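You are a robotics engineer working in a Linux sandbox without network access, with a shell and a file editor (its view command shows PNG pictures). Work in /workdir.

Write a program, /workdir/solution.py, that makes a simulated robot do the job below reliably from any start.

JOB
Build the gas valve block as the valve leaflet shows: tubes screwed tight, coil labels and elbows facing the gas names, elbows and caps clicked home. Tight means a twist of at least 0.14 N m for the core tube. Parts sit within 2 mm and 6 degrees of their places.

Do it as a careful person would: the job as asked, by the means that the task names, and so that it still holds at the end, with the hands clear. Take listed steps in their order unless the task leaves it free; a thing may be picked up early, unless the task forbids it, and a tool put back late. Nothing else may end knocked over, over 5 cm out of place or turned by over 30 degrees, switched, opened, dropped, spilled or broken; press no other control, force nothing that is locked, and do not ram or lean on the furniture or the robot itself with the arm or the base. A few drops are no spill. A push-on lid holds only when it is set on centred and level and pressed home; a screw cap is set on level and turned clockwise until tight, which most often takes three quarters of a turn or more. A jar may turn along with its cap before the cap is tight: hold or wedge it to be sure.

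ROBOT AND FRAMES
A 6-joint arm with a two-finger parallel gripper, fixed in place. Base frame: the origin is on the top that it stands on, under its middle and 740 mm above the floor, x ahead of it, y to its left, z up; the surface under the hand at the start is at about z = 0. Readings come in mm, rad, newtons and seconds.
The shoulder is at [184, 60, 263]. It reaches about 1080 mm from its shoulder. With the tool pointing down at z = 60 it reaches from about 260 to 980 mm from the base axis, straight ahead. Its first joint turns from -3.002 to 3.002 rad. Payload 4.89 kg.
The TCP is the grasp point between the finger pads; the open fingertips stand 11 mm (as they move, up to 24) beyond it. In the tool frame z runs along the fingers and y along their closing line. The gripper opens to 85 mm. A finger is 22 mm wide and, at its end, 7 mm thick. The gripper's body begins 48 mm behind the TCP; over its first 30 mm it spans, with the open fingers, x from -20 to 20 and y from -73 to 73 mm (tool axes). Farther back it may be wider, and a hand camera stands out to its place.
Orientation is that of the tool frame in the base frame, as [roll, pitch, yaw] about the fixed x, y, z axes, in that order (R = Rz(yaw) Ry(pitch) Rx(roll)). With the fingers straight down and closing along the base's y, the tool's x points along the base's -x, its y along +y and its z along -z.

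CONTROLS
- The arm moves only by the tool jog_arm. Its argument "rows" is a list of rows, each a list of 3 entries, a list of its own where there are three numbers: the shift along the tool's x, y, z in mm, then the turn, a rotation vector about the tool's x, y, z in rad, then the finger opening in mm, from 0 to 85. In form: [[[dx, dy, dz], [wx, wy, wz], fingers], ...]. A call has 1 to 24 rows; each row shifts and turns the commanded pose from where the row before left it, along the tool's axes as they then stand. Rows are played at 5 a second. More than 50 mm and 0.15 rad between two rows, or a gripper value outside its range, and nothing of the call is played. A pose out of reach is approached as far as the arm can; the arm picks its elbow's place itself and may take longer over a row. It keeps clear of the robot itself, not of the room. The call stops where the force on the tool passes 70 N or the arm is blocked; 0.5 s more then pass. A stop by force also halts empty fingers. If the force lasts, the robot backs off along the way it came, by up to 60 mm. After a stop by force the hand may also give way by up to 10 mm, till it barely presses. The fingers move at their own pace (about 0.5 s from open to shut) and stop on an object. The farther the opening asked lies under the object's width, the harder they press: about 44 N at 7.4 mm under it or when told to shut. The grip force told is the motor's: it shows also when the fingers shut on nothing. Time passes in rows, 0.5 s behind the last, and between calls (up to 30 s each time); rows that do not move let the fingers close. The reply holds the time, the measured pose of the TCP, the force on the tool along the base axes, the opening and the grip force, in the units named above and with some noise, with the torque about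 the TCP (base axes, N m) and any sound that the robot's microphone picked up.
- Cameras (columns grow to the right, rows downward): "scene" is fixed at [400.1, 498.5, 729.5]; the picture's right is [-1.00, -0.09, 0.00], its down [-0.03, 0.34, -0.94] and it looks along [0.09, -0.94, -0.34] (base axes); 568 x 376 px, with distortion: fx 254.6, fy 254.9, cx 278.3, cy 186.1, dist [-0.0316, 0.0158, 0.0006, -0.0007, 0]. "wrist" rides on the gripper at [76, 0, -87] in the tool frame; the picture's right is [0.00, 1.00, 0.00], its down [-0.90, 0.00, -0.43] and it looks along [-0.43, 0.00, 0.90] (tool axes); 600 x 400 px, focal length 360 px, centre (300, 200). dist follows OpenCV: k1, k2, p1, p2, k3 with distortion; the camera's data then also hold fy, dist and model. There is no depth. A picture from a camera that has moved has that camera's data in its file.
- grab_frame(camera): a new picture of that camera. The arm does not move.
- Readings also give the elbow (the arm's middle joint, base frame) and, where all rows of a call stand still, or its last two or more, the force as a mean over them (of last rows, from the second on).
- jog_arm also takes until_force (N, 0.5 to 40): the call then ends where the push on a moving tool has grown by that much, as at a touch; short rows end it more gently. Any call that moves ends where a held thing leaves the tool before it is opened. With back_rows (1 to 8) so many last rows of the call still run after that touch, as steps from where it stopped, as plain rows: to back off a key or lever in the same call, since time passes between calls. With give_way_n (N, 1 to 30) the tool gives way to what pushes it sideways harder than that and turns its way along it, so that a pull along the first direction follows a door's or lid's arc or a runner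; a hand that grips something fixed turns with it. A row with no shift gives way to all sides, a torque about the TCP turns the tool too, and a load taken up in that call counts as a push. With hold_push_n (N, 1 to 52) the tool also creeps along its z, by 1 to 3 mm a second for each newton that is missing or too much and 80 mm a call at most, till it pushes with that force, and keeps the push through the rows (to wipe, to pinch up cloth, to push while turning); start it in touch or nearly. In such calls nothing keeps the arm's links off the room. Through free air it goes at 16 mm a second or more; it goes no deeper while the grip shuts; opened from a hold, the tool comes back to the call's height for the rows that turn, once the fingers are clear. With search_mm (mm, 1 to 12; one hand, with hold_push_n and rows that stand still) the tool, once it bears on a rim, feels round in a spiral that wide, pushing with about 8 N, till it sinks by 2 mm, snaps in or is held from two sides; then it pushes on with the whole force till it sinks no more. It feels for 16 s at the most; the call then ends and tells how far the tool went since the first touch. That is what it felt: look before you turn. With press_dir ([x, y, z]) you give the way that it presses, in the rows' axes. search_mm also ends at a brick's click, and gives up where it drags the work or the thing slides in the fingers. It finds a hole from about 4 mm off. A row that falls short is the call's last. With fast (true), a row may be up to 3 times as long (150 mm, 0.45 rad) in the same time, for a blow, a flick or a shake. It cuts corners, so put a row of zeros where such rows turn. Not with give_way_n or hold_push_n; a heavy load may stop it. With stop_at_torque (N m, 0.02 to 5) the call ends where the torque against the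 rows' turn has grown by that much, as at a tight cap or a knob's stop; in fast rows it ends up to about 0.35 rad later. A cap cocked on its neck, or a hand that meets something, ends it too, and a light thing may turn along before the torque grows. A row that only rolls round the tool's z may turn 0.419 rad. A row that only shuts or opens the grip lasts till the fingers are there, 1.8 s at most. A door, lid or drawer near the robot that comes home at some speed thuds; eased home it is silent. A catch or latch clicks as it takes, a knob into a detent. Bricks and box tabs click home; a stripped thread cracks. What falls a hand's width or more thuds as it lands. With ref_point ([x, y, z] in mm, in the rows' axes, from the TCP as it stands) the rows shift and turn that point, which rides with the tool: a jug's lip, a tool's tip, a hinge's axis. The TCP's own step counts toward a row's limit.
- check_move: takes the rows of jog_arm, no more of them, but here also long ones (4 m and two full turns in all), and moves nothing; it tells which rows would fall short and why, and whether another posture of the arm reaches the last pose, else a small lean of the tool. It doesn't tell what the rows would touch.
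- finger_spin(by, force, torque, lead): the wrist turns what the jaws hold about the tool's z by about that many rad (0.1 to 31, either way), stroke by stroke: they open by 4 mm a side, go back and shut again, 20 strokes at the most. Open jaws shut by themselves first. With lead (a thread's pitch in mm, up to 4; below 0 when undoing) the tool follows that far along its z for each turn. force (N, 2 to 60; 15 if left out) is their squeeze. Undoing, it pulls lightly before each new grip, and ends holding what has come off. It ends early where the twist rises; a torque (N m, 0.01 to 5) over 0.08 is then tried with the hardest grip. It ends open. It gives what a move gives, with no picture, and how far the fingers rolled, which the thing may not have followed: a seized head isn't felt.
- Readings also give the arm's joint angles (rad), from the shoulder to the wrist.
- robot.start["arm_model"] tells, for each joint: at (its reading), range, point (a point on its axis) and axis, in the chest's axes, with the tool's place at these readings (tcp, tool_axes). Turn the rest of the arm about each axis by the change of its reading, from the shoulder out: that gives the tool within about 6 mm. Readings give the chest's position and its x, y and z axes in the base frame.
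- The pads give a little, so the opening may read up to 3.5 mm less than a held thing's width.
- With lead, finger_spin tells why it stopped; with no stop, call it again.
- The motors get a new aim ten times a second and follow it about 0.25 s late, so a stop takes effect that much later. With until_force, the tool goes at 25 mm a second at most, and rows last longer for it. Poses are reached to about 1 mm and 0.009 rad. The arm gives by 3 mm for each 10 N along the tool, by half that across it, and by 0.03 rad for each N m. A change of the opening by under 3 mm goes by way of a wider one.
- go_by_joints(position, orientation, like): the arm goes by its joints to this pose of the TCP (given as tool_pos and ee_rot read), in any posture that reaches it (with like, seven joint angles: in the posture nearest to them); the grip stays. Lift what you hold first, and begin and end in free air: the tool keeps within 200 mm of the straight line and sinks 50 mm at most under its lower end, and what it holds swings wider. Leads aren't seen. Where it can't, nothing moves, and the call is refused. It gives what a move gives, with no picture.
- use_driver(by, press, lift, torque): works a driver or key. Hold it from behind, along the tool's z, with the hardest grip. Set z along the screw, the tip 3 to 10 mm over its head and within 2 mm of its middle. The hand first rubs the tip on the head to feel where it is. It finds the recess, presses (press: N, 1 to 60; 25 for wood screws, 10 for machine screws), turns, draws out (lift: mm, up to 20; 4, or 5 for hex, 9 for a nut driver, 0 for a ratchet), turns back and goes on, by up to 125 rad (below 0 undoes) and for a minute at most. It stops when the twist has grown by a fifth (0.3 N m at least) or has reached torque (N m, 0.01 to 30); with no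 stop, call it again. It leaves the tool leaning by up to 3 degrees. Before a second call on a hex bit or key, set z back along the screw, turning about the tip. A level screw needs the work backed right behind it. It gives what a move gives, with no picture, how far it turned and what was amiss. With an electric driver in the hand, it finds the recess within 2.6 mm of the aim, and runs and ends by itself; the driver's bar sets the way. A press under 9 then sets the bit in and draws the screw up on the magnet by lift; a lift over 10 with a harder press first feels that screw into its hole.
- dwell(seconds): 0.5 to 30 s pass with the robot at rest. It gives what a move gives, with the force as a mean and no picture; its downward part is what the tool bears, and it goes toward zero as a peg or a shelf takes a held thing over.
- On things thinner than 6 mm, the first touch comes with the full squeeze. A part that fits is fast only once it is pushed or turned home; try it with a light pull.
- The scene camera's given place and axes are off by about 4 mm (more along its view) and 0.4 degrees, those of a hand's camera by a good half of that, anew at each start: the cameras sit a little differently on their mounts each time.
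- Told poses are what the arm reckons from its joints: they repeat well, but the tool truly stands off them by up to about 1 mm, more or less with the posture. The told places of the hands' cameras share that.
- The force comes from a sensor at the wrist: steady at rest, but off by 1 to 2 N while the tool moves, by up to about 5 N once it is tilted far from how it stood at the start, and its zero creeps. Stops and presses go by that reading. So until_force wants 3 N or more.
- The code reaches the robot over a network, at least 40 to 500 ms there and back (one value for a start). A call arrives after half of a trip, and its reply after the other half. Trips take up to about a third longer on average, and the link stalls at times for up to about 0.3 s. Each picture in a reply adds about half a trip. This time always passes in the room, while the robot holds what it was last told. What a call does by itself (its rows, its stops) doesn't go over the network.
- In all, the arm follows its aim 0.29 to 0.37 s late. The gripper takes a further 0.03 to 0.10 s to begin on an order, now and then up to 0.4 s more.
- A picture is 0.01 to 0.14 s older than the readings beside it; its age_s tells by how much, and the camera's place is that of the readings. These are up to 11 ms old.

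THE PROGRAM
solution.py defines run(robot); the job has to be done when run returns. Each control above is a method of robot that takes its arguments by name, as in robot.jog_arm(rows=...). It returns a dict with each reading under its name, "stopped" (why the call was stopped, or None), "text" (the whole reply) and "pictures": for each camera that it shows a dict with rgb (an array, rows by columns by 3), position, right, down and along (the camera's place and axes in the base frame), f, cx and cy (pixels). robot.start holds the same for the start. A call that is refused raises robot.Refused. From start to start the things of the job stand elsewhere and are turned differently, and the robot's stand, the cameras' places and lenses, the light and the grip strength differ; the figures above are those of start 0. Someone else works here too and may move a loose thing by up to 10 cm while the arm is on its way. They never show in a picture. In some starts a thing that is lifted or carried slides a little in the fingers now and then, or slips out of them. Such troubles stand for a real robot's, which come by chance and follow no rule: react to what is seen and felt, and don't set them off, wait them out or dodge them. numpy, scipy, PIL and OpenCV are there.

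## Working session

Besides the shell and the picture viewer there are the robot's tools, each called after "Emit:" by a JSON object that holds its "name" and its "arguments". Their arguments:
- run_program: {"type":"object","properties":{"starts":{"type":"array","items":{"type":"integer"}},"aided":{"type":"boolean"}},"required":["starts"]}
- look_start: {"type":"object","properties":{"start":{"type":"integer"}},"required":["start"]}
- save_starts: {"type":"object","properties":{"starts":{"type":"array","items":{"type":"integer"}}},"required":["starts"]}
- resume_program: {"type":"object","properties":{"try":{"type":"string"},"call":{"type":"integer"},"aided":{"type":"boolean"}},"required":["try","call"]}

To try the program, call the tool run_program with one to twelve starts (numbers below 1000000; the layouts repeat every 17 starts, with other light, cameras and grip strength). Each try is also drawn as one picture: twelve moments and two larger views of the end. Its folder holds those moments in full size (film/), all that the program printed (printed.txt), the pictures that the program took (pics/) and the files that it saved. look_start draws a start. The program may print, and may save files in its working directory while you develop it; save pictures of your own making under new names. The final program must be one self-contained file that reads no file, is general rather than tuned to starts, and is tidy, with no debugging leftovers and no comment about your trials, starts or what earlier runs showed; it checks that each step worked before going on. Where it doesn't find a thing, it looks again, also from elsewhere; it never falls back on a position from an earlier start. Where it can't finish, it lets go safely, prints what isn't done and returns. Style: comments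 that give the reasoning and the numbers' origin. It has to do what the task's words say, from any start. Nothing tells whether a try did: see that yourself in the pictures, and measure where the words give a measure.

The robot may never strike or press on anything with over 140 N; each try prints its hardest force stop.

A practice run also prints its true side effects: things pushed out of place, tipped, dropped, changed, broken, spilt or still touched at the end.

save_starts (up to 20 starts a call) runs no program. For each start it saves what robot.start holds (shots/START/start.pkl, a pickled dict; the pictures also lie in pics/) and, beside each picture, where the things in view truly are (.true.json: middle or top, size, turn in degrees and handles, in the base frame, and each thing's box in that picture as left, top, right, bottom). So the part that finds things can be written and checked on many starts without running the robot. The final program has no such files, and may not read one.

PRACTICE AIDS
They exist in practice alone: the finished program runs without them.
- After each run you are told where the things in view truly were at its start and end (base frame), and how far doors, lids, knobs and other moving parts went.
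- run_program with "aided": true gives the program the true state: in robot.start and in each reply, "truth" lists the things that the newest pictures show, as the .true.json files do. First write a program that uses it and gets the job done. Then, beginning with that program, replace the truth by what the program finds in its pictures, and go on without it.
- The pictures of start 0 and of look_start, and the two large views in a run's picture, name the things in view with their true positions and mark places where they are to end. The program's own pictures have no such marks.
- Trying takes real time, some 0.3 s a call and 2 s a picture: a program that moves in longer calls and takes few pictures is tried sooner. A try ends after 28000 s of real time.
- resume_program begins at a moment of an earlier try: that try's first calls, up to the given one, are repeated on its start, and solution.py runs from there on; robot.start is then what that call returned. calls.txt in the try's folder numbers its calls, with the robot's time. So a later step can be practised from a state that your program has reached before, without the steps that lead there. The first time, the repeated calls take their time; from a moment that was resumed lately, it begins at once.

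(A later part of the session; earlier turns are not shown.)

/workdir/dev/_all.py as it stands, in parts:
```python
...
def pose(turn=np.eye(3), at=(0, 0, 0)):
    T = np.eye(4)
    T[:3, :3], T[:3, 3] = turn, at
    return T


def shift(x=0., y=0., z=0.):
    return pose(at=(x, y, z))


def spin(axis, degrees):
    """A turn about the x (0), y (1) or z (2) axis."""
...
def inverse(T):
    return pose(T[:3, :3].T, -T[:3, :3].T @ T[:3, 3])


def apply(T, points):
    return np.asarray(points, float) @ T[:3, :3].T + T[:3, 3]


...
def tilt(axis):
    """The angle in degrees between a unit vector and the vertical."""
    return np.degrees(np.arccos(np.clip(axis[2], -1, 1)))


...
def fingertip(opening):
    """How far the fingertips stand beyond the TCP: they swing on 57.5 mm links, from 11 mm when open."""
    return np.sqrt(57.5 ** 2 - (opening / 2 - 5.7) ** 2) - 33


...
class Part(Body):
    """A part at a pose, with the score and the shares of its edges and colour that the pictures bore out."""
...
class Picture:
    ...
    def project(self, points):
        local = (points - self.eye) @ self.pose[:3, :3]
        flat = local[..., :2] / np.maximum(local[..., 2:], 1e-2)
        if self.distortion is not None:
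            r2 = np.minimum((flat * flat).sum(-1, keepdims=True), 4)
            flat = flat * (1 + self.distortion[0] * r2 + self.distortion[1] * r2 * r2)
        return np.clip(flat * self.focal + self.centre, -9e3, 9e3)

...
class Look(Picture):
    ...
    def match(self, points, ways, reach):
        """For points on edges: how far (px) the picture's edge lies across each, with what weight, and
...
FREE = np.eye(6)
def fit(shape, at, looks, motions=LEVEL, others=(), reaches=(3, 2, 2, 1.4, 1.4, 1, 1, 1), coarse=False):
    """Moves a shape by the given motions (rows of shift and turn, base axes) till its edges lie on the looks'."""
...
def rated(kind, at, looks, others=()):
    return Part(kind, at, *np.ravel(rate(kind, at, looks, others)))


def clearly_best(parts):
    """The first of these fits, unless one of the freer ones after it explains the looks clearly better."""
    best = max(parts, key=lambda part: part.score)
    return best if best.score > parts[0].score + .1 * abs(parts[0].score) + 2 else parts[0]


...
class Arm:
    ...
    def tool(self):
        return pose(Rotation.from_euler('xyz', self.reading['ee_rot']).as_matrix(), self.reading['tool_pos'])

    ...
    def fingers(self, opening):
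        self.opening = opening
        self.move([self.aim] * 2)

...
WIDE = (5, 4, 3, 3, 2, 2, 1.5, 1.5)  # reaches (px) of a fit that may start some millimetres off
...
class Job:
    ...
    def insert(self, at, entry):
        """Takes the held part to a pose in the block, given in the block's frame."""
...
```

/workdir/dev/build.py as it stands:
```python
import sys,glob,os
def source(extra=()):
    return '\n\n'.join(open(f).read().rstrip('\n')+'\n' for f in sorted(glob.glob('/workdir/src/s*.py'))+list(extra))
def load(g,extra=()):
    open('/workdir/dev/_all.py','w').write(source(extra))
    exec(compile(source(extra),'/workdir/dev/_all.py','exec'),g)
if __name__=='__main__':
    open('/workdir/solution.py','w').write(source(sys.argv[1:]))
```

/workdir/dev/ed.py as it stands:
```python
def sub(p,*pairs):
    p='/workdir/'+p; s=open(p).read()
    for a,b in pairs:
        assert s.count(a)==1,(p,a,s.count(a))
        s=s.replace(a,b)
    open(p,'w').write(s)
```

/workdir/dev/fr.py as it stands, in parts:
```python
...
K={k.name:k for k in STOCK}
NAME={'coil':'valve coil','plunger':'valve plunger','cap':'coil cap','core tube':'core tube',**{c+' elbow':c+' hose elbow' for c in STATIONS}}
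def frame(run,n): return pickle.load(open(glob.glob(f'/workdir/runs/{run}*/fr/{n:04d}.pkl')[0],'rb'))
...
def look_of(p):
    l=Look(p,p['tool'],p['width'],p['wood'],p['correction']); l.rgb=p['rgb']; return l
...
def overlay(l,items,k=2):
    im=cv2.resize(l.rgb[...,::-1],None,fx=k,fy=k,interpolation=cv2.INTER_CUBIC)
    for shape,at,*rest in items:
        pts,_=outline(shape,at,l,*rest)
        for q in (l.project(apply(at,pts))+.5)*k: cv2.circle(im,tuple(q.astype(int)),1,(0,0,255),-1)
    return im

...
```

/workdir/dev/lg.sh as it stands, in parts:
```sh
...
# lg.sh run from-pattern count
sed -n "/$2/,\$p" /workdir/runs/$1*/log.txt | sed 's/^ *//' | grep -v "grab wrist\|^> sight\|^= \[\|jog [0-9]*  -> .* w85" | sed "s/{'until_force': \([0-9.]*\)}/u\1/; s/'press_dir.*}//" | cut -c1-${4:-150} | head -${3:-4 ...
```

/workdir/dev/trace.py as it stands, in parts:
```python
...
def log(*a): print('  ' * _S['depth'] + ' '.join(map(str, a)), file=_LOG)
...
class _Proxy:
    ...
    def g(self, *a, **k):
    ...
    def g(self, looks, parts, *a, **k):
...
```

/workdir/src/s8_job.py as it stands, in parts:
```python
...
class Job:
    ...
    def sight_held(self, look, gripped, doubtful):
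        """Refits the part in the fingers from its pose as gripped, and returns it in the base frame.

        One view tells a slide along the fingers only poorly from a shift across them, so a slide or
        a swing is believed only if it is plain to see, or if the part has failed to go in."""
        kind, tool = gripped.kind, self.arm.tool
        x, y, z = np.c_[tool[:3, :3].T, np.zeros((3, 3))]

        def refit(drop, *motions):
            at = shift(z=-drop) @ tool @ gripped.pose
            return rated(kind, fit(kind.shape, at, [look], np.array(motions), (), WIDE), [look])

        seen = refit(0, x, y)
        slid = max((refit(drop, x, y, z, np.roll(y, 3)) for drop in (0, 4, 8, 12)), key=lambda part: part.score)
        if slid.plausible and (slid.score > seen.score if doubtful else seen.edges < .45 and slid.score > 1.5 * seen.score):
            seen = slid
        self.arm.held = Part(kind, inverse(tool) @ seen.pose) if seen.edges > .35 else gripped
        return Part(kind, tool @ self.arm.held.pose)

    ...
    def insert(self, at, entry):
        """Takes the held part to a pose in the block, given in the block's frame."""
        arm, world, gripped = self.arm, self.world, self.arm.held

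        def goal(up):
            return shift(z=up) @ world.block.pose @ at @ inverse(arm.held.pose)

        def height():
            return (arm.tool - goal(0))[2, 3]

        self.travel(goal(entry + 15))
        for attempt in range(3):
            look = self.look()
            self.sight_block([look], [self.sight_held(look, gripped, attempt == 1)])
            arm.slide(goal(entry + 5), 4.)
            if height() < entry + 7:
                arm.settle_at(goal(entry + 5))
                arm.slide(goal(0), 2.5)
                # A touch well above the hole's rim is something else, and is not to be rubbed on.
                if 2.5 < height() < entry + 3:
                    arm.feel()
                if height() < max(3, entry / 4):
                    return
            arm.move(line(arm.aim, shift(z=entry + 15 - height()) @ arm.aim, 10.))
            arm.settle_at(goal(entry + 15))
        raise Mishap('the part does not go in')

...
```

View /workdir/v/a.png

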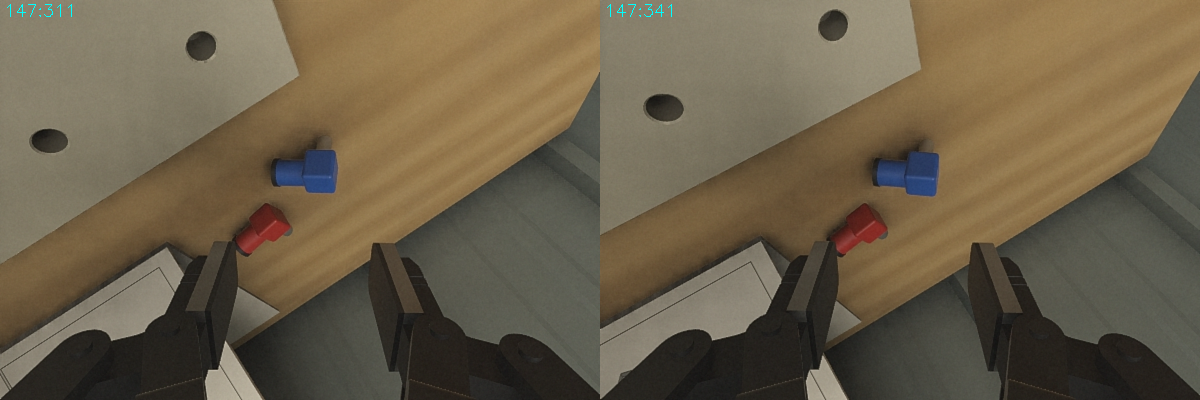

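```bash
cd /workdir/dev && f() { n=$(grep -n "$2" ../runs/$1/log.txt | head -1 | cut -d: -f1); sed -n "$((n-$3)),$((n+$4))p" ../runs/$1/log.txt | sed 's/^ *//' | grep -v "grab wrist\|^> sight\|^= \[\|jog [0-9]*  -> .* w85\|^matched\|^> come\|^> follow" | sed "s/{'until_force': \([0-9.]*\)}/u\1/; s/'press_dir.*}//" | cut -c1-200; echo ------; }; f 020_start145 "slipped out" 3 190 | grep -v "jog" | head -50; f 020_start152 "does not go in" 34 60 | head -70
```

```text
! MISHAP the part slipped out
> recover
> carry <core tube [-372.8   37.    -0.1] t0> <move c3.2 w17 o33 lean 0/0> <target [ 0. 20. 40.]> True
> pick <core tube [-372.8   37.    -0.1] t0> <move c3.2 w17 o33 lean 0/0>
recheck <core tube [-373.4   36.6   -0.1] t0> moved 0.7 e0.78 c0.77 [err [-2.  1. -0.] tilt 0/0] 
> insert [ 498.4 -306.4   39.9] 27
= <core tube [ 1.  20.5 82.3] t0> [err [-2.4  0.9  0.4] tilt 0/1]
> let_go
= <core tube [-0.3 19.4 40.4] t0> [err [ -0.6   2.5 -41.5] tilt 0/1]
rate core tube [ 0.  20.  39.9] 117 e0.71 c0.49 [err [-1.8  1.  -0. ] tilt 0/0]
= True 
> screw_tight <core tube [ 0.  20.  39.9] t0> <target [ 0. 20. 40.]>
> over <core tube [ 0.  20.  39.9] t0> 10.5 38
#198 t487 fin 0 {'by': 12, 'lead': 1.5, 'torque': 0.22, 'force': 20} -> [-1.3 19.5 71. ] F[0.1 0.2 0.2] w41.5  
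#199 t531 fin 0 {'by': 12, 'lead': 1.5, 'torque': 0.22, 'force': 20} -> [-1.5 19.6 69.4] F[ 0.2 -0.3 -0.1] w41.5 the twist at the wrist rose to the torque asked for 
> fill core tube blue
> recover
> look_at_seats margin=0.1
> front_view
rate core tube [66.  20.  41.7] -72 e0.05 c0.00 [err [-68.5   0.1   4.8] tilt 0/0]
= False 
> hunt [3] surveyed=False
lying core tube 3 cpu 0: <core tube [-285.3  120.1   -0.1] t0> e0.64 c0.74 [err [-4.  1.  0.] tilt 0/0]
> confirm <core tube [-285.3  120.1   -0.1] t0>
CONFIRMED <core tube [-287.1  120.2   -0.1] t0> e0.77 c0.72 [err [-2.1  0.9  0. ] tilt 0/0]
> carry <core tube [-287.1  120.2   -0.1] t0> <move c3.3 w17 o33 lean 0/0> <target [66. 20. 40.]> True
> pick <core tube [-287.1  120.2   -0.1] t0> <move c3.3 w17 o33 lean 0/0>
recheck <core tube [-287.6  120.1   -0.1] t0> moved 0.5 e0.82 c0.49 [err [-1.7  1.   0. ] tilt 0/0] 
> insert [ 430.5 -309.1   39.9] 27
= <core tube [66.3 19.7 82.5] t0> [err [-1.8  0.3 -0.4] tilt 0/0]
> let_go
= <core tube [65.7 20.2 40.4] t0> [err [ -0.5   0.7 -42.5] tilt 0/0]
rate core tube [66. 20. 40.] 126 e0.82 c0.43 [err [-1.8  1.   0.1] tilt 0/0]
= True 
> screw_tight <core tube [66. 20. 40.] t0> <target [66. 20. 40.]>
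> over <core tube [66. 20. 40.] t0> 10.5 38
#267 t696 fin 0 {'by': 12, 'lead': 1.5, 'torque': 0.22, 'force': 20} -> [64.8 19.3 70.4] F[-0.4 -0.1  0.2] w42.5  
#268 t741 fin 0 {'by': 12, 'lead': 1.5, 'torque': 0.22, 'force': 20} -> [64.8 18.9 69.2] F[-0.2 -0.4  0.2] w42.7 the twist at the wrist rose to the torque asked for 
> inspect
> front_view
rate core tube [-66.   20.   37.1] 140 e0.76 c0.63 [err [-2.6  0.   0.2] tilt 0/0]
= True 
rate core tube [ 0.  20.  37.2] 139 e0.76 c0.57 [err [-2.6  0.1  0.4] tilt 0/0]
= True 
rate core tube [66.  20.  37.5] 133 e0.74 c0.56 [err [-2.6  0.1  0.6] tilt 0/0]
= True 
> fill green elbow green
> carry <green elbow [-198.8 -114.8    7.9] t90> <move c11.5 w31 o47 lean 15/15> <target [ -60.6 -303.4    8. ]> False
> pick <green elbow [-198.8 -114.8    7.9] t90> <move c11.5 w31 o47 lean 15/15>
recheck <green elbow [-200.7 -115.1    7.9] t90> moved 1.9 e0.78 c0.86 [err [-2.   0.3 -0. ] tilt 90/90 yaw -71] 
#391 t892 jog 6  -> [-75.2 -78.3 100.8] F[ 0.1 -0.1 -1.2] w39.2  
> insert [ 563.6 -251.    55.1] 42
#393 t896 jog 14  -> [  1.2  21.8 157.8] F[ 0.6 -0.2 -1.2] w36.4  
#394 t898 jog 3  -> [ -0.4  21.8 158. ] F[ 0.1  0.1 -0.7] w36.4  
= <coil [ -0.6  20.2 111.7] t0> [err [ 1.  -0.3  5.6] tilt 0/6 yaw 0]
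#396 t899 jog 3 u6.0 -> [ -0.6  21.8 148. ] F[ 0.5 -0.2 -0.8] w36.4  
#397 t901 jog 3  -> [  0.3  21.1 148.2] F[ 0.1 -0.2 -0.5] w36.4  
#398 t902 jog 19 u6.0 -> [  0.1  21.3 140.7] F[-0.2  0.4  0.9] w36.4 stopped in row 5: FORCE 
#399 t907 jog 3 {'hold_push_n': 10, 'search_mm': 3,  -> [ -0.5  22.8 125.3] F[1.  0.1 1.5] w36.4 stopped in row 3: it sank and bears again, or is held from two sides 
#400 t908 jog 4  -> [ -0.3  23.  158.2] F[ 0.5  0.  -0.8] w36.4  
#401 t910 jog 3  -> [ -0.5  21.7 158.3] F[ 0.6  0.  -0.6] w36.4  
= <coil [ -0.7  20.2 112. ] t0> [err [ 1.2 -0.5  4.9] tilt 0/6 yaw 0]
#403 t912 jog 3 u6.0 -> [ -0.3  21.5 148.2] F[-0.3  0.  -0.6] w36.4  
#404 t913 jog 3  -> [ -0.4  21.6 148.3] F[-0.1  0.4 -0.5] w36.4  
#405 t916 jog 19 u6.0 -> [  0.   22.7 126.7] F[ 0.8 -4.  -1.7] w36.4 stopped in row 11: FORCE 
#406 t923 jog 3 {'hold_push_n': 10, 'search_mm': 3,  -> [ -1.1  22.  124.6] F[-0.6 -0.4  1. ] w36.4 stopped in row 3: it sank and bears again, or is held from two sides 
#407 t925 jog 4  -> [ -0.9  22.1 158.2] F[ 0.3 -0.3 -1. ] w36.4  
#408 t926 jog 3  -> [ -0.1  21.8 158.7] F[-0.1  0.5 -1.6] w36.4  
= <coil [ -0.3  20.6 112.4] t0> [err [ 0.8 -0.7  5.3] tilt 0/6 yaw 0]
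#410 t928 jog 3 u6.0 -> [  0.   21.7 148.1] F[ 0.2  0.4 -0.7] w36.4  
#411 t929 jog 3  -> [  0.2  21.6 148.6] F[ 0.2 -0.2 -0.9] w36.4  
#412 t931 jog 19 u6.0 -> [ -0.2  22.5 139.2] F[-1.1 -1.4 -0.4] w36.4 stopped in row 7: FORCE 
#413 t935 jog 3 {'hold_push_n': 10, 'search_mm': 3,  -> [ -0.2  23.6 126.5] F[ 0.9 -0.9  1.4] w36.4 stopped in row 3: it sank and bears again, or is held from two sides 
#414 t936 jog 4  -> [ -0.5  23.4 158.4] F[ 0.2 -0.1 -1.1] w36.4  
#415 t938 jog 3  -> [ -0.   21.8 158. ] F[ 0.7 -0.4 -0.7] w36.4  
! MISHAP the part does not go in
> set_down [3]
#417 t942 jog 14  -> [-75.5 -78.4 101.3] F[ 0.4  0.  -0.1] w36.0  
#418 t943 jog 3  -> [-75.3 -78.3 100.8] F[ 0.3  0.  -0.7] w36.0  
#419 t945 jog 7 u6.0 -> [-75.3 -78.3  76. ] F[ 0.3 -0.1 -1. ] w36.0  
#420 t948 jog 8 u6.0 -> [-75.7 -77.9  52.8] F[ 0.8 -0.1  1.4] w36.0 stopped in row 8: FORCE 
> let_go
#421 t949 jog 2  -> [-75.7 -77.9  52.7] F[0.3 0.3 0.1] w44.4  
#422 t952 jog 4 u15 -> [-76.  -77.8 112.7] F[-0.2  0.1  0.1] w44.4  
= <coil [-74.6 -78.7   6.5] t0> [err [ 82.4  63.4 -48.6] tilt 0/0 yaw 70]
! MISHAP the part does not go in
> recover
#424 t954 jog 3  -> [ -75.9 -129.4  194.2] F[0.1 0.3 0. ] w44.4  
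recheck <coil [-75.3 -77.2  -0.4] t3> moved 7.0 e0.71 c0.86 [err [ 0.3 -0.4 -0.2] tilt 3/0 yaw 0] GONE
> look_at_seats margin=0.1
> front_view
rate coil [-0.  20.  54.1] -144 e0.04 c0.04 [err [-45.7  47.1  -0.9] tilt 0/0 yaw 0]
= False 
rate coil [66.  20.  53.8] -140 e0.03 c0.03 [err [-92.5  93.7  -1.3] tilt 0/0 yaw 0]
= False 
> hunt [3] surveyed=False
lying coil 3 cpu 1: <coil [-74.2 -78.1   0.1] t0> e0.75 c0.82 [err [0.2 0.2 0. ] tilt 0/0 yaw -0]
> confirm <coil [-74.2 -78.1   0.1] t0>
CONFIRMED <coil [-74.1 -78.3   0.1] t0> e0.75 c0.88 [err [0.3 0.3 0. ] tilt 0/0 yaw -0]
> carry <coil [196.6 121.    0.1] t0> <move c5.0 w32 o48 lean 30/30> <target [-0. 20. 55.]> True
------
```

```bash
cd /workdir/dev && f() { n=$(grep -n "$2" ../runs/$1/log.txt | head -1 | cut -d: -f1); sed -n "$((n-$3)),$((n+$4))p" ../runs/$1/log.txt | sed 's/^ *//' | grep -v "grab wrist\|^> sight\|^= \[\|jog [0-9]*  -> .* w85\|^matched\|^> come\|^> follow" | sed "s/{'until_force': \([0-9.]*\)}/u\1/; s/'press_dir.*}//" | cut -c1-200; echo ------; }; f 020_start157 "slipped out" 6 330 | grep -v "jog" | head -64
```

```text
> set_down [2]
! MISHAP the part slipped out
! MISHAP the part slipped out
> recover
> recover
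> look_at_seats margin=0.1
> front_view
rate green elbow [-66. -22.  43.] -6 e0.19 c0.65 [err [266.8  78.6  27.5] tilt 0/90 yaw 94]
= False 
> hunt [3] surveyed=False
lying green elbow 3 cpu 0: <green elbow [   2.4 -304.5    8. ] t90> e0.74 c0.87 [err [ 0.4  1.4 -0. ] tilt 90/90 yaw -83]
> confirm <green elbow [   2.4 -304.5    8. ] t90>
CONFIRMED <green elbow [   2.4 -304.4    8. ] t90> e0.74 c0.87 [err [ 0.5  1.3 -0. ] tilt 90/90 yaw -83]
> carry <green elbow [   2.4 -304.4    8. ] t90> <move c14.2 w32 o48 lean 45/45> <target [-66. -22.  53.]> True
> pick <green elbow [   2.4 -304.4    8. ] t90> <move c14.2 w32 o48 lean 45/45>
recheck <green elbow [   2.  -304.5    8. ] t90> moved 0.4 e0.78 c0.80 [err [ 0.2  1.6 -0. ] tilt 90/90 yaw -84] 
> insert [ 572.6 -354.5   53. ] 13
= <green elbow [-67.7 -21.1  79.5] t0> [err [0.7 1.5 1. ] tilt 0/0 yaw 1]
> let_go
= <green elbow [-66.2 -21.9  54.1] t0> [err [ -0.4  -0.6 -24.4] tilt 0/0 yaw 1]
rate green elbow [-66.  -22.   53.1] 95 e0.73 c0.92 [err [ 0.5  1.2 -0.3] tilt 0/0 yaw 0]
= True 
> fill red elbow red
> carry <red elbow [-375.9 -128.     8. ] t90> <move c11.5 w32 o48 lean 45/45> <target [  0. -22.  56.]> False
> pick <red elbow [-375.9 -128.     8. ] t90> <move c11.5 w32 o48 lean 45/45>
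recheck <red elbow [-376.2 -127.7    8. ] t90> moved 0.4 e0.77 c0.84 [err [ 0.3  1.5 -0. ] tilt 90/90 yaw 66] 
> insert [ 572.2 -287.9   56. ] 10.0
= <red elbow [  0.3 -23.5  78.8] t0> [err [-2.9 -1.   2.4] tilt 0/2 yaw 1]
= <red elbow [ -0.5 -19.6  82.9] t0> [err [-5.1 -2.4  1.5] tilt 0/21 yaw 2]
> let_go
= <red elbow [  4.7 -21.5  55.5] t9> [err [ -5.8  -7.7 -26.2] tilt 9/21 yaw 2]
rate red elbow [  0.  -22.   51.1] 10 e0.07 c0.82 [err [-6.5  3.8 -7.3] tilt 0/90 yaw -89]
= False 
! MISHAP the part does not stand where it was put
> recover
recheck <red elbow [  5.4 -22.2  51.9] t2> moved 6.8 e0.72 c0.87 [err [-6.5 -1.2 -6.6] tilt 2/90 yaw -97] GONE
> look_at_seats margin=0.1
> front_view
rate red elbow [ -0.  -22.   53.3] -5 e0.05 c0.83 [err [-11.2  -1.7  -5.2] tilt 0/90 yaw -40]
= False 
> hunt [3] surveyed=False
lying red elbow 3 cpu 0:
fallen red elbow 3 cpu 22: <red elbow [  5.6 -23.1  51.3] t88> e0.75 c0.91 [err [0.1 1.4 0.3] tilt 88/90 yaw -138]
> confirm <red elbow [  5.6 -23.1  51.3] t88>
CONFIRMED <red elbow [  5.2 -22.5  51.3] t88> e0.70 c0.81 [err [0.6 1.8 0.3] tilt 88/90 yaw -137]
> carry <red elbow [  5.2 -22.5  51.3] t88> <move c14.4 w32 o48 lean 58/30> <target [ -0. -22.  53.]> True
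> pick <red elbow [  5.2 -22.5  51.3] t88> <move c14.4 w32 o48 lean 58/30>
recheck <red elbow [  4.5 -24.3  51.3] t88> moved 2.0 e0.74 c0.91 [err [0.7 2.2 0.3] tilt 88/90 yaw -134] 
> insert [ 572.7 -289.1   53. ] 13
= <red elbow [ -1.1 -21.2  79.5] t0> [err [-0.1  1.3 -2. ] tilt 0/3 yaw -1]
> let_go
= <red elbow [  0.1 -22.3  51.1] t1> [err [ -3.8   0.5 -30.3] tilt 1/3 yaw -1]
rate red elbow [ -0.  -22.   56.2] 82 e0.75 c0.88 [err [0.6 1.8 2.7] tilt 0/0 yaw -2]
= True 
> fill blue elbow blue
> carry <blue elbow [-221.3 -125.9   20.7] t37> <move c5.0 w16 o32 lean 22/15> <target [ 66. -22.  53.]> True
> pick <blue elbow [-221.3 -125.9   20.7] t37> <move c5.0 w16 o32 lean 22/15>
recheck <blue elbow [-221.3 -126.3   20.7] t37> moved 0.4 e0.81 c0.74 [err [0.7 0.5 0.8] tilt 37/37 yaw 0] 
> insert [ 572.7 -222.2   53. ] 13
= <blue elbow [ 64.2 -21.4  80.9] t0> [err [0.3 1.6 0.4] tilt 0/3 yaw 1]
> let_go
= <blue elbow [ 66.  -21.8  53.5] t0> [err [ -0.3  -0.1 -27. ] tilt 0/3 yaw 1]
rate blue elbow [ 66.  -22.   56.1] 83 e0.75 c0.94 [err [0.5 0.9 2.6] tilt 0/0 yaw 0]
= True 
```

```bash
cd /workdir/dev && f() { n=$(grep -n "$2" ../runs/$1/log.txt | head -1 | cut -d: -f1); sed -n "$((n-$3)),$((n+$4))p" ../runs/$1/log.txt | cut -c1-220; echo ------; }; f 020_start145 "slipped out" 4 14;  f 020_start157 "slipped out" 4 14; grep -h -B1 "MISHAP the part slipped out" ../runs/020*/log.txt | grep jog | cut -c1-200
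```

```text
        #169 t393 jog 3 {'until_force': 6.0} -> [-289.5  118.4   46.9] F[-0.2 -0.3  0.5] w32.9  
        #170 t395 jog 2  -> [-289.7  118.4   47.2] F[0.3 0.3 0.5] w17.3  
        = [-289.7  117.6   47.3] 
      #171 t397 jog 6  -> [-289.5  118.2  101.7] F[-0.2 -0.5 -0.3] w0.0  
      ! MISHAP the part slipped out
    > recover
      > come_free
      #173 t399 jog 4  -> [-289.7  118.   101.7] F[-0.1 -0.8  0.7] w0.0 stopped in row 1: the held thing left the tool 
    > carry <core tube [-372.8   37.    -0.1] t0> <move c3.2 w17 o33 lean 0/0> <target [ 0. 20. 40.]> True
      > pick <core tube [-372.8   37.    -0.1] t0> <move c3.2 w17 o33 lean 0/0>
        #175 t404 jog 3  -> [-373.    36.9  105.6] F[-0.3 -0.3  0. ] w0.0  
        #176 t405 jog 3  -> [-372.5   37.   105.3] F[-0.2 -0.7  0.1] w32.9  
        #177 grab wrist
        recheck <core tube [-373.4   36.6   -0.1] t0> moved 0.7 e0.78 c0.77 [err [-2.  1. -0.] tilt 0/0] 
        #178 t408 jog 3  -> [-372.6   36.9  106.4] F[-0.4 -0.4 -0.2] w32.9  
        #179 t411 jog 3 {'until_force': 6.0} -> [-373.    36.7   46. ] F[-0.1 -0.4  0.6] w32.9  
        #180 t413 jog 2  -> [-373.1   36.7   46.3] F[0.  0.2 1. ] w17.3  
        = [-373.4   36.6   45.8] 
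      #181 t415 jog 6  -> [-373.4   36.8  101.1] F[-0.1 -0.4 -1.6] w17.3  
------
        = [-129.4  103.2   28.5] 
      #239 t613 jog 6  -> [-129.3  103.3   83.5] F[-0.2 -0.1 -0.8] w32.5  
      > set_down [2]
        #241 t617 jog 13  -> [   8.7 -295.4   54.1] F[-0.3 -0.4 -0.2] w0.0  
        ! MISHAP the part slipped out
      ! MISHAP the part slipped out
    > recover
      > come_free
      #243 t618 jog 12  -> [   8.5 -295.8   54.4] F[-0.2 -0.6 -0.7] w0.0 stopped in row 1: the held thing left the tool 
    > recover
      > come_free
      #245 t622 jog 12  -> [   8.8 -347.7  194. ] F[ 0.7 -0.4 -0.8] w0.0  
      #246 t623 jog 3  -> [   8.5 -346.7  194.5] F[ 0.8 -0.8 -0.2] w84.7  
      #247 grab wrist
      #249 t627 jog 11  -> [  59.  -303.7  194.9] F[ 0.1  0.  -0.9] w84.7  
      #250 t628 jog 3  -> [  59.  -305.   194.1] F[ 0.  -0.8 -0.3] w84.7  
      #251 grab wrist
      #253 t634 jog 21  -> [ -42.2 -304.8  194.2] F[-0.2 -0.4 -0.5] w84.7  
      #254 t635 jog 3  -> [ -42.1 -304.8  194.2] F[-0.4 -0.4 -0.7] w84.7  
------
      #171 t397 jog 6  -> [-289.5  118.2  101.7] F[-0.2 -0.5 -0.3] w0.0  
      #114 t155 jog 6  -> [-323.2 -114.7  101.9] F[ 0.4 -0.9 -0.4] w0.0  
        #269 t653 jog 22  -> [-34.7  53.7 210.5] F[-0.3  0.2  0.2] w0.0 stopped in row 9: the held thing left the tool thud
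        #324 t787 jog 19  -> [-73.6 -32.9 209.9] F[-0.3 -0.2  0.3] w0.0 stopped in row 14: the held thing left the tool thud
        #241 t617 jog 13  -> [   8.7 -295.4   54.1] F[-0.3 -0.4 -0.2] w0.0  
        #199 t472 jog 12  -> [-361.4  103.   101. ] F[-0.2 -0.5 -0.1] w0.0 stopped in row 2: the held thing left the tool 
        #427 t953 jog 8  -> [-14.4  -7.9 155.2] F[ 0.6  0.3 -0.6] w0.0 stopped in row 8: the held thing left the tool thud
```

```bash
cd /workdir/dev && export OMP_NUM_THREADS=1 && cat t18.py; python - <<'EOF'
from fr import *
p=frame('020_start157',[int(f[-8:-4]) for f in sorted(glob.glob('/workdir/runs/020_start157/fr/*'))][30]); print(p['truth'][0])
EOF
```

```text
from fr import *
rows={}
for p in frames(sys.argv[1]):
    if not p['held'] or not p['truth']: continue
    l=look_of(p); kind=K[p['held'][0]]; tool=p['tool']; at0=tool@p['held'][1]; w=world_at(p)
    tb=[x for x in p['truth'] if 'manifold' in x['name']]
    c=[x for x in p['truth'] if x['name']==NAME[kind.name]]
    if not tb or not c: continue
    x,y,z=np.c_[tool[:3,:3].T,np.zeros((3,3))]
    A=fit(kind.shape,at0,[l],np.array([x,y]))
    others=[*w.around(w.block.pose[:3,3],w.block,150),Part(kind,A)]
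    B=fit(BLOCK_MARKS,w.block.pose,[l],LEVEL,others)
    # block error at the seat
    T=shift(*tb[0]['centre'][:2])@spin(2,tb[0]['yaw'])
    if T[:3,0]@B[:3,0]<0: T=T@spin(2,180)
    seat=apply(inverse(B),at0[:3,3]); off=-2
    be=(apply(B,seat)-apply(T,seat+[0,off,0]))[:2]
    be0=(apply(w.block.pose,seat)-apply(T,seat+[0,off,0]))[:2]
    m=lambda at: Part(kind,at).middle
    t=min(c,key=lambda q:np.linalg.norm(m(at0)-q['centre']))['centre']
    def rel(at,be): 
        e=m(at)-t; e[:2]-=be; return np.r_[e@unit(tool[:3,0]*[1,1,0]),e@unit(tool[:3,1]*[1,1,0]),e[2]]
    r=np.ravel(rate(kind,A,[l]))
    rows.setdefault(kind.name.split()[-1],[]).append(np.r_[rel(at0,be0),rel(at0,be),rel(A,be),r[1],be0@B[:2,:2],be@B[:2,:2]])
for k,v in rows.items():
    v=np.array(v); print(k,len(v),'\n mean',v.mean(0),'\n std ',v.std(0),'\n max ',abs(v).max(0),'min e',v[:,9].min())
{'name': 'valve plunger', 'centre': [308.0, 616.0, 47.0], 'size': [12.0, 12.0, 40.0], 'yaw': -66.0, 'tilt': 0, 'foot_top_z': [27.0, 67.0]}
```

```bash
cd /workdir/dev && export OMP_NUM_THREADS=1 && cat > t27.py <<'EOF'
from fr import *
import re
out=[]
for run in sorted(glob.glob('/workdir/runs/01[256]_*')+glob.glob('/workdir/runs/020_*'))[int(sys.argv[1])::2]:
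    run=run.split('/')[-1]; first=False
    for l in open(f'/workdir/runs/{run}/log.txt'):
        if '> insert' in l: first=True
        m=re.match(r'\s*#(\d+) grab',l)
        if m and first:
            first=False
            try: p=frame(run,int(m.group(1)))
            except Exception: continue
            if not p['held'] or not p['truth']: continue
            kind=K[p['held'][0]]; tool=p['tool']; at0=tool@p['held'][1]; lk=look_of(p)
            c=[x for x in p['truth'] if x['name']==NAME[kind.name]]
            if not c: continue
            mid=Part(kind,at0).middle; t=min(c,key=lambda q:np.linalg.norm(mid-q['centre']))
            x,y,z=np.c_[tool[:3,:3].T,np.zeros((3,3))]; g=np.r_[0,0,-1,0,0,0.]
            A=rated(kind,fit(kind.shape,at0,[lk],np.array([x,y]),(),WIDE),[lk])
            B=max((rated(kind,fit(kind.shape,shift(z=-d)@at0,[lk],np.array([g,y]),(),WIDE),[lk]) for d in (0,4,8,12)),key=lambda q:q.score)
            C=max((rated(kind,fit(kind.shape,shift(z=-d)@at0,[lk],np.array([x,y,z,np.roll(y,3)]),(),WIDE),[lk]) for d in (0,4,8,12)),key=lambda q:q.score)
            out.append((run,p['n'],kind.name.split()[-1],round(tilt(-tool[:3,2])),mid-t['centre'],t['tilt'],(A.middle-mid)@tool[:3,:2],A.score,A.edges,(mid-B.middle)[2],B.score,(C.middle-mid)@tool[:3,:3],tilt(C.pose[:3,2]),C.score,tool))
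pickle.dump(out,open(f'/tmp/held{sys.argv[1]}.pkl','wb'))
EOF
python t27.py 0 & python t27.py 1; wait; python - <<'EOF'
import pickle,numpy as np
np.set_printoptions(precision=1,suppress=True,linewidth=200)
R=pickle.load(open('/tmp/held0.pkl','rb'))+pickle.load(open('/tmp/held1.pkl','rb'))
print(len(R))
for k in ('plunger','tube','elbow','coil','cap'):
    r=[x for x in R if x[2]==k]; ok=[x for x in r if abs(x[4][2])<1.8 and x[5]<4]
    print(k,len(r),len(ok),'Ax',np.percentile([x[6][0] for x in ok],[0,2,50,98,100]),'Bdrop',np.percentile([x[9] for x in ok],[0,2,50,98,100]),'B/A',np.percentile([x[10]/x[7] for x in ok],[50,98,100]).round(2).tolist(),'C/A',np.percentile([x[13]/x[7] for x in ok],[50,98,100]).round(2).tolist())
    for x in r:
        if not (abs(x[4][2])<1.8 and x[5]<4): print('  ',x[0][-3:],x[1],'lean',x[3],'true',x[4],'t',x[5],'| A',x[6],round(x[7]),round(x[8],2),'| B',round(x[9],1),round(x[10]),'| C',x[11],round(x[12]),round(x[13]))
EOF
```

```text
Traceback (most recent call last):
  File "/workdir/dev/t27.py", line 6, in <module>
    for l in open(f'/workdir/runs/{run}/log.txt'):
             ~~~~^^^^^^^^^^^^^^^^^^^^^^^^^^^^^^^^
FileNotFoundError: [Errno 2] No such file or directory: '/workdir/runs/012_start107/log.txt'
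Traceback (most recent call last):
  File "/workdir/dev/t27.py", line 6, in <module>
    for l in open(f'/workdir/runs/{run}/log.txt'):
             ~~~~^^^^^^^^^^^^^^^^^^^^^^^^^^^^^^^^
FileNotFoundError: [Errno 2] No such file or directory: '/workdir/runs/012_start106/log.txt'
Traceback (most recent call last):
  File "<stdin>", line 3, in <module>
FileNotFoundError: [Errno 2] No such file or directory: '/tmp/held0.pkl'
```

```bash
cd /workdir/dev && export OMP_NUM_THREADS=1 && sed -i "s#^    run=run.split('/')\[-1\]; first=False#    if not os.path.exists(run+'/log.txt'): continue\n    run=run.split('/')[-1]; first=False#" t27.py && (python t27.py 0 & python t27.py 1; wait); cat > t28.py <<'EOF'
import pickle,numpy as np
np.set_printoptions(precision=1,suppress=True,linewidth=200)
R=pickle.load(open('/tmp/held0.pkl','rb'))+pickle.load(open('/tmp/held1.pkl','rb'))
print(len(R))
for k in ('plunger','tube','elbow','coil','cap'):
    r=[x for x in R if x[2]==k]; ok=[x for x in r if abs(x[4][2])<1.8 and x[5]<4]
    print(k,len(r),len(ok),'Ax',np.percentile([x[6][0] for x in ok],[0,2,50,98,100]),'Bdrop',np.percentile([x[9] for x in ok],[0,2,50,98,100]),'B/A',np.percentile([x[10]/x[7] for x in ok],[50,98,100]).round(2).tolist(),'C/A',np.percentile([x[13]/x[7] for x in ok],[50,98,100]).round(2).tolist())
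    for x in r:
        if not (abs(x[4][2])<1.8 and x[5]<4): print('  ',x[0][-3:],x[1],'lean',x[3],'true',x[4],'t',x[5],'| A',x[6],round(x[7]),round(x[8],2),'| B',round(x[9],1),round(x[10]),'| C',x[11],round(x[12]),round(x[13]))
EOF
python t28.py
```

```text
278
plunger 69 66 Ax [-1.2 -1.2 -0.3  0.6  1.2] Bdrop [-2.6 -1.7 -0.4  3.  11.2] B/A [0.98, 1.24, 1.4] C/A [1.1, 1.79, 2.04]
   125 179 lean 45 true [ 0.9 -0.5 -8.1] t 1 | A [1.6 0.9] 18 0.45 | B -6.7 26 | C [-3.4  1.   4.6] 7 40
   130 197 lean 0 true [-0.2 -0.4  6.8] t 0 | A [4.  1.1] 32 0.39 | B 7.7 52 | C [-0.9  1.2  9. ] 0 54
   150 118 lean 0 true [-0.2  1.5  6.8] t 0 | A [4.2 1.3] 12 0.14 | B 7.2 37 | C [-2.2  0.9 10.5] 1 46
tube 52 50 Ax [-0.9 -0.8  0.1  0.8  0.9] Bdrop [-1.2 -1.1  0.   0.9  1. ] B/A [1.01, 1.06, 1.07] C/A [1.01, 1.07, 1.11]
   135 141 lean 0 true [-0.  -0.6 24.1] t 0 | A [-0.1 -1.2] -23 0.09 | B 12.3 32 | C [ 0.1  0.2 16.5] 7 38
   157 201 lean 15 true [0.9 1.8 5.1] t 1 | A [4.1 0.2] 62 0.47 | B 5.1 92 | C [1.6 0.2 4.7] 2 106
elbow 58 51 Ax [-1.9 -1.9 -0.4  1.4  2.1] Bdrop [-6.9 -2.7 -0.2  3.6  9.8] B/A [1.0, 1.12, 1.12] C/A [1.03, 1.18, 1.2]
   121 324 lean 0 true [-1.6 -0.2  0.5] t 5 | A [-1.6 -1.6] 65 0.69 | B -1.5 61 | C [-1.5 -1.6  0.1] 3 69
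   145 358 lean 15 true [-0.2  1.9  2.1] t 0 | A [-0.4 -1.5] 74 0.81 | B -0.7 74 | C [-2.4 -1.4  2.9] 2 79
   147 288 lean 45 true [ 0.1 -0.5  2. ] t 1 | A [-0.1  0.9] 69 0.72 | B 0.7 71 | C [-0.7  1.1  4.5] 9 76
   157 295 lean 45 true [-0.1  0.2  2.3] t 0 | A [1.9 0.8] 89 0.75 | B 1.6 96 | C [1.4 0.8 0.6] 4 89
   157 313 lean 45 true [-1.2 -0.5  4.1] t 2 | A [2.4 0.4] 64 0.63 | B 2.2 75 | C [0.3 0.7 4.3] 5 93
   137 287 lean 30 true [0.3 0.3 1.9] t 1 | A [ 1.3 -1.3] 86 0.74 | B 1.2 91 | C [-0.9 -1.2  3. ] 1 93
   159 304 lean 30 true [-0.6 -0.4  4.1] t 4 | A [4.  0.4] 80 0.74 | B 3.8 87 | C [1.2 0.  4.8] 6 96
coil 51 46 Ax [-2.5 -2.4  0.1  2.1  2.2] Bdrop [-3.1 -3.   0.3  3.2  3.9] B/A [1.01, 1.19, 1.26] C/A [1.07, 1.22, 1.24]
   131 588 lean 30 true [-0.2 -0.3  0.9] t 179 | A [-0.5  0.6] 170 0.73 | B -0.3 171 | C [-1.9  0.8  2.4] 0 176
   145 420 lean 0 true [-0.8 -0.9  3.7] t 2 | A [ 3.5 -1.5] 150 0.58 | B 6.6 204 | C [ 1.1 -1.5  4.1] 2 216
   152 395 lean 0 true [ 1.  -0.3  5.6] t 6 | A [ 2.  -0.2] 120 0.33 | B 3.2 142 | C [-0.5 -0.1  3.9] 1 157
   134 380 lean 60 true [-0.5 -0.9  2.2] t 179 | A [ 0.8 -1.4] 162 0.62 | B -1.0 144 | C [-1.7 -1.2  3.3] 1 178
   146 369 lean 0 true [ 0.4 -0.7  0.8] t 5 | A [0.3 1. ] 177 0.68 | B 0.6 193 | C [0.  0.9 0.9] 1 168
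cap 48 47 Ax [-0.8 -0.7  0.   0.8  0.8] Bdrop [-1.4 -0.9  0.2  1.3  1.5] B/A [1.0, 1.09, 1.14] C/A [1.1, 1.26, 1.55]
   137 426 lean 0 true [-0.4  0.4 -0.7] t 9 | A [-2.2  0.5] 76 0.69 | B -2.7 65 | C [ 5.4  0.6 -8.9] 27 61
```

```bash
cd /workdir/dev && export OMP_NUM_THREADS=1 && python - <<'EOF'
from ed import sub
sub('src/s8_job.py',
("""        One view tells a slide along the fingers only poorly from a shift across them, so a slide or
        a swing is believed only if it is plain to see, or if the part has failed to go in.\"\"\"
        kind, tool = gripped.kind, self.arm.tool
        x, y, z = np.c_[tool[:3, :3].T, np.zeros((3, 3))]

        def refit(drop, *motions):
            at = shift(z=-drop) @ tool @ gripped.pose
            return rated(kind, fit(kind.shape, at, [look], np.array(motions), (), WIDE), [look])

        seen = refit(0, x, y)
        slid = max((refit(drop, x, y, z, np.roll(y, 3)) for drop in (0, 4, 8, 12)), key=lambda part: part.score)
        if slid.plausible and (slid.score > seen.score if doubtful else seen.edges < .45 and slid.score > 1.5 * seen.score):
            seen = slid
""","""        One view tells a slide downward only poorly from a shift across the fingers. So a slide is believed only
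        if it is plain to see, or if the shift would be more than the 2 mm that a pick leaves; and a swing between
        the pads only once the part has failed to go in.\"\"\"
        kind, tool = gripped.kind, self.arm.tool
        x, y, z = np.c_[tool[:3, :3].T, np.zeros((3, 3))]
        pads = shift(z=fingertip(self.arm.width) - 5)

        def refit(drops, swings, *motions):
            starts = (shift(z=-drop) @ tool @ pads @ spin(1, swing) @ inverse(pads) @ gripped.pose
                      for drop in drops for swing in swings)
            return max((rated(kind, fit(kind.shape, at, [look], np.array(motions), (), WIDE), [look]) for at in starts),
                       key=lambda part: part.score)

        seen, slid = refit([0], [0], x, y), refit(range(0, 25, 4), [0], FREE[2], y)
        shifted = abs((inverse(tool) @ seen.pose - gripped.pose)[0, 3]) > 2.2
        if slid.edges > .45 and slid.score > seen.score * (1 if shifted or doubtful else 1.5):
            seen = slid
        if doubtful:
            seen = clearly_best([seen, refit((-6, 0, 6), range(-24, 25, 12), x, y, z, np.roll(y, 3))])
"""),
("self.sight_held(look, gripped, attempt == 1)","self.sight_held(look, gripped, attempt > 0)"))
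EOF
cat > t29.py <<'EOF'
from fr import *
import re,types
np.set_printoptions(precision=1)
n=0
for run in sorted(glob.glob('/workdir/runs/01[2356]_*')+glob.glob('/workdir/runs/020_*'))[int(sys.argv[1])::2]:
    if not os.path.exists(run+'/log.txt'): continue
    run=run.split('/')[-1]; k=None
    for l in open(f'/workdir/runs/{run}/log.txt'):
        if '> insert' in l: k=0
        m=re.match(r'\s*#(\d+) grab',l)
        if m and k is not None:
            try: p=frame(run,int(m.group(1)))
            except Exception: continue
            if not p['held'] or not p['truth']: k=None; continue
            kind=K[p['held'][0]]; tool=p['tool']; lk=look_of(p)
            if k==0: g=Part(kind,p['held'][1])
            c=[x for x in p['truth'] if x['name']==NAME[kind.name]]
            if c:
                job=Job.__new__(Job); job.arm=types.SimpleNamespace(tool=tool,width=p['width'])
                s=job.sight_held(lk,g,k>0); t=min(c,key=lambda q:np.linalg.norm(s.middle-q['centre'])); n+=1
                e=s.middle-t['centre']; e0=Part(kind,tool@g.pose).middle-t['centre']
                if k or abs(e[2])>2 or abs(e0[2])>3 or np.linalg.norm((e-e0)[:2])>2.6: print(run[-3:],p['n'],kind.name,'try',k,'lean',round(tilt(-tool[:3,2])),'before',e0,'after',e,'tilt',round(tilt(s.pose[:3,2])),t['tilt'])
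            k+=1
print(n)
EOF
(python t29.py 0 > /tmp/a.txt & python t29.py 1 > /tmp/b.txt; wait); cat /tmp/a.txt /tmp/b.txt
```

```text
119 160 plunger try 1 lean 0 before [ 0.4  1.3 -4.7] after [-0.6 -0.3 -0.5] tilt 8 8
119 206 plunger try 1 lean 0 before [-2.4  0.2 -6.3] after [-0.5 -0.8 -0.5] tilt 10 10
119 213 plunger try 2 lean 0 before [-1.4  0.8 -6.9] after [ 0.5 -0.2 -0.8] tilt 10 10
119 301 plunger try 1 lean 2 before [-0. -2. -1.] after [ 1.2 -1.8 -2.7] tilt 3 4
119 308 plunger try 2 lean 7 before [ 0.5 -1.9 -0.2] after [ 3.1 -3.7 -4.3] tilt 2 0
119 408 plunger try 1 lean 0 before [-4.3 -3.5  4.4] after [ -7.3  -6.3 -13.9] tilt 53 36
125 179 plunger try 0 lean 45 before [ 0.9 -0.5 -8.1] after [ 0.3  0.9 -6.9] tilt 0 1
125 186 plunger try 1 lean 52 before [  0.   -0.1 -29.1] after [ 7.6 -3.4 -8.6] tilt 1 1
125 193 plunger try 2 lean 52 before [ -0.1   0.5 -28.7] after [ 7.5 -3.1 -9.3] tilt 2 2
135 141 core tube try 0 lean 0 before [-0.  -0.6 24.1] after [ 0.  -0.6  1.2] tilt 0 0
135 148 core tube try 1 lean 0 before [ 0.2  0.2 25.8] after [0.3 0.1 2.2] tilt 0 1
135 155 core tube try 2 lean 0 before [ 0.3 -0.2 27.3] after [ 0.5 -0.2  2.4] tilt 0 1
145 420 coil try 0 lean 0 before [-0.8 -0.9  3.7] after [-2.2 -0.9 -2.9] tilt 0 2
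152 395 coil try 0 lean 0 before [ 1.  -0.3  5.6] after [ 1.  -0.3  5.6] tilt 0 6
152 402 coil try 1 lean 0 before [ 1.2 -0.5  4.9] after [ 0.9 -0.2  1. ] tilt 0 6
152 409 coil try 2 lean 0 before [ 0.8 -0.7  5.3] after [ 0.8 -0.7  2.6] tilt 0 6
157 201 core tube try 0 lean 15 before [0.9 1.8 5.1] after [ 0.7  1.9 -0. ] tilt 0 1
157 207 core tube try 1 lean 15 before [1.2 0.7 4.7] after [ 0.6  1.2 -0.1] tilt 0 1
157 313 red elbow try 0 lean 45 before [-1.2 -0.5  4.1] after [-1.4 -0.   1.9] tilt 0 2
157 320 red elbow try 1 lean 45 before [-5.6 -2.9  0.9] after [-5.1 -2.4  1.5] tilt 0 21
146
130 197 plunger try 0 lean 0 before [-0.2 -0.4  6.8] after [-1.3 -0.4 -0.9] tilt 0 0
134 380 coil try 0 lean 60 before [-0.5 -0.9  2.2] after [-1.9 -0.5  2.8] tilt 0 179
137 294 red elbow try 1 lean 30 before [-0.3 -0.9  0.4] after [ 1.3 -0.9  0.4] tilt 0 6
150 118 plunger try 0 lean 0 before [-0.2  1.5  6.8] after [-1.2  0.9 -0.4] tilt 0 0
150 403 coil try 0 lean 0 before [ 0.8  0.8 -0. ] after [ 0.8  1.  -3.9] tilt 0 0
159 304 green elbow try 0 lean 30 before [-0.6 -0.4  4.1] after [-0.7 -0.3  0.3] tilt 0 4
147
```

```bash
cd /workdir/dev && export OMP_NUM_THREADS=1 && cat > /tmp/v.py <<'EOF'
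import sys; sys.path.insert(0,'/workdir/dev')
from fr import *
p0=frame('020_start157',313); kind=K[p0['held'][0]]; g=p0['held'][1]
ims=[]
for n in (313,320):
    p=frame('020_start157',n); l=look_of(p); tool=p['tool']
    x,y,z=np.c_[tool[:3,:3].T,np.zeros((3,3))]; pads=shift(z=fingertip(p['width'])-5)
    R=[rated(kind,fit(kind.shape,shift(z=-d)@tool@pads@spin(1,s)@inverse(pads)@g,[l],np.array([x,y,z,np.roll(y,3)]),(),WIDE),[l]) for d in (-6,0,6) for s in range(-24,25,12)]
    R.sort(key=lambda r:-r.score); print([(round(r.score),round(tilt(r.pose[:3,2]))) for r in R])
    c=(l.project(apply(tool@g,kind.middle))*4).astype(int)
    for at in (tool@g,R[0].pose):
        im=overlay(l,[(kind.shape,at)],4); im=cv2.copyMakeBorder(im,200,200,200,200,0); ims.append(im[c[1]+40:c[1]+360,c[0]+40:c[0]+360])
cv2.imwrite('/workdir/v/a.png',np.hstack(ims))
EOF
python /tmp/v.py
```

```text
[(93, 5), (93, 5), (92, 5), (91, 6), (91, 6), (90, 4), (89, 7), (89, 7), (88, 7), (41, 21), (-11, 27), (-22, 20), (-27, 11), (-34, 3), (-37, 4)]
[(65, 44), (64, 17), (64, 16), (63, 16), (60, 16), (60, 14), (58, 9), (53, 20), (51, 11), (40, 9), (34, 15), (28, 10), (5, 13), (4, 26), (3, 26)]
```

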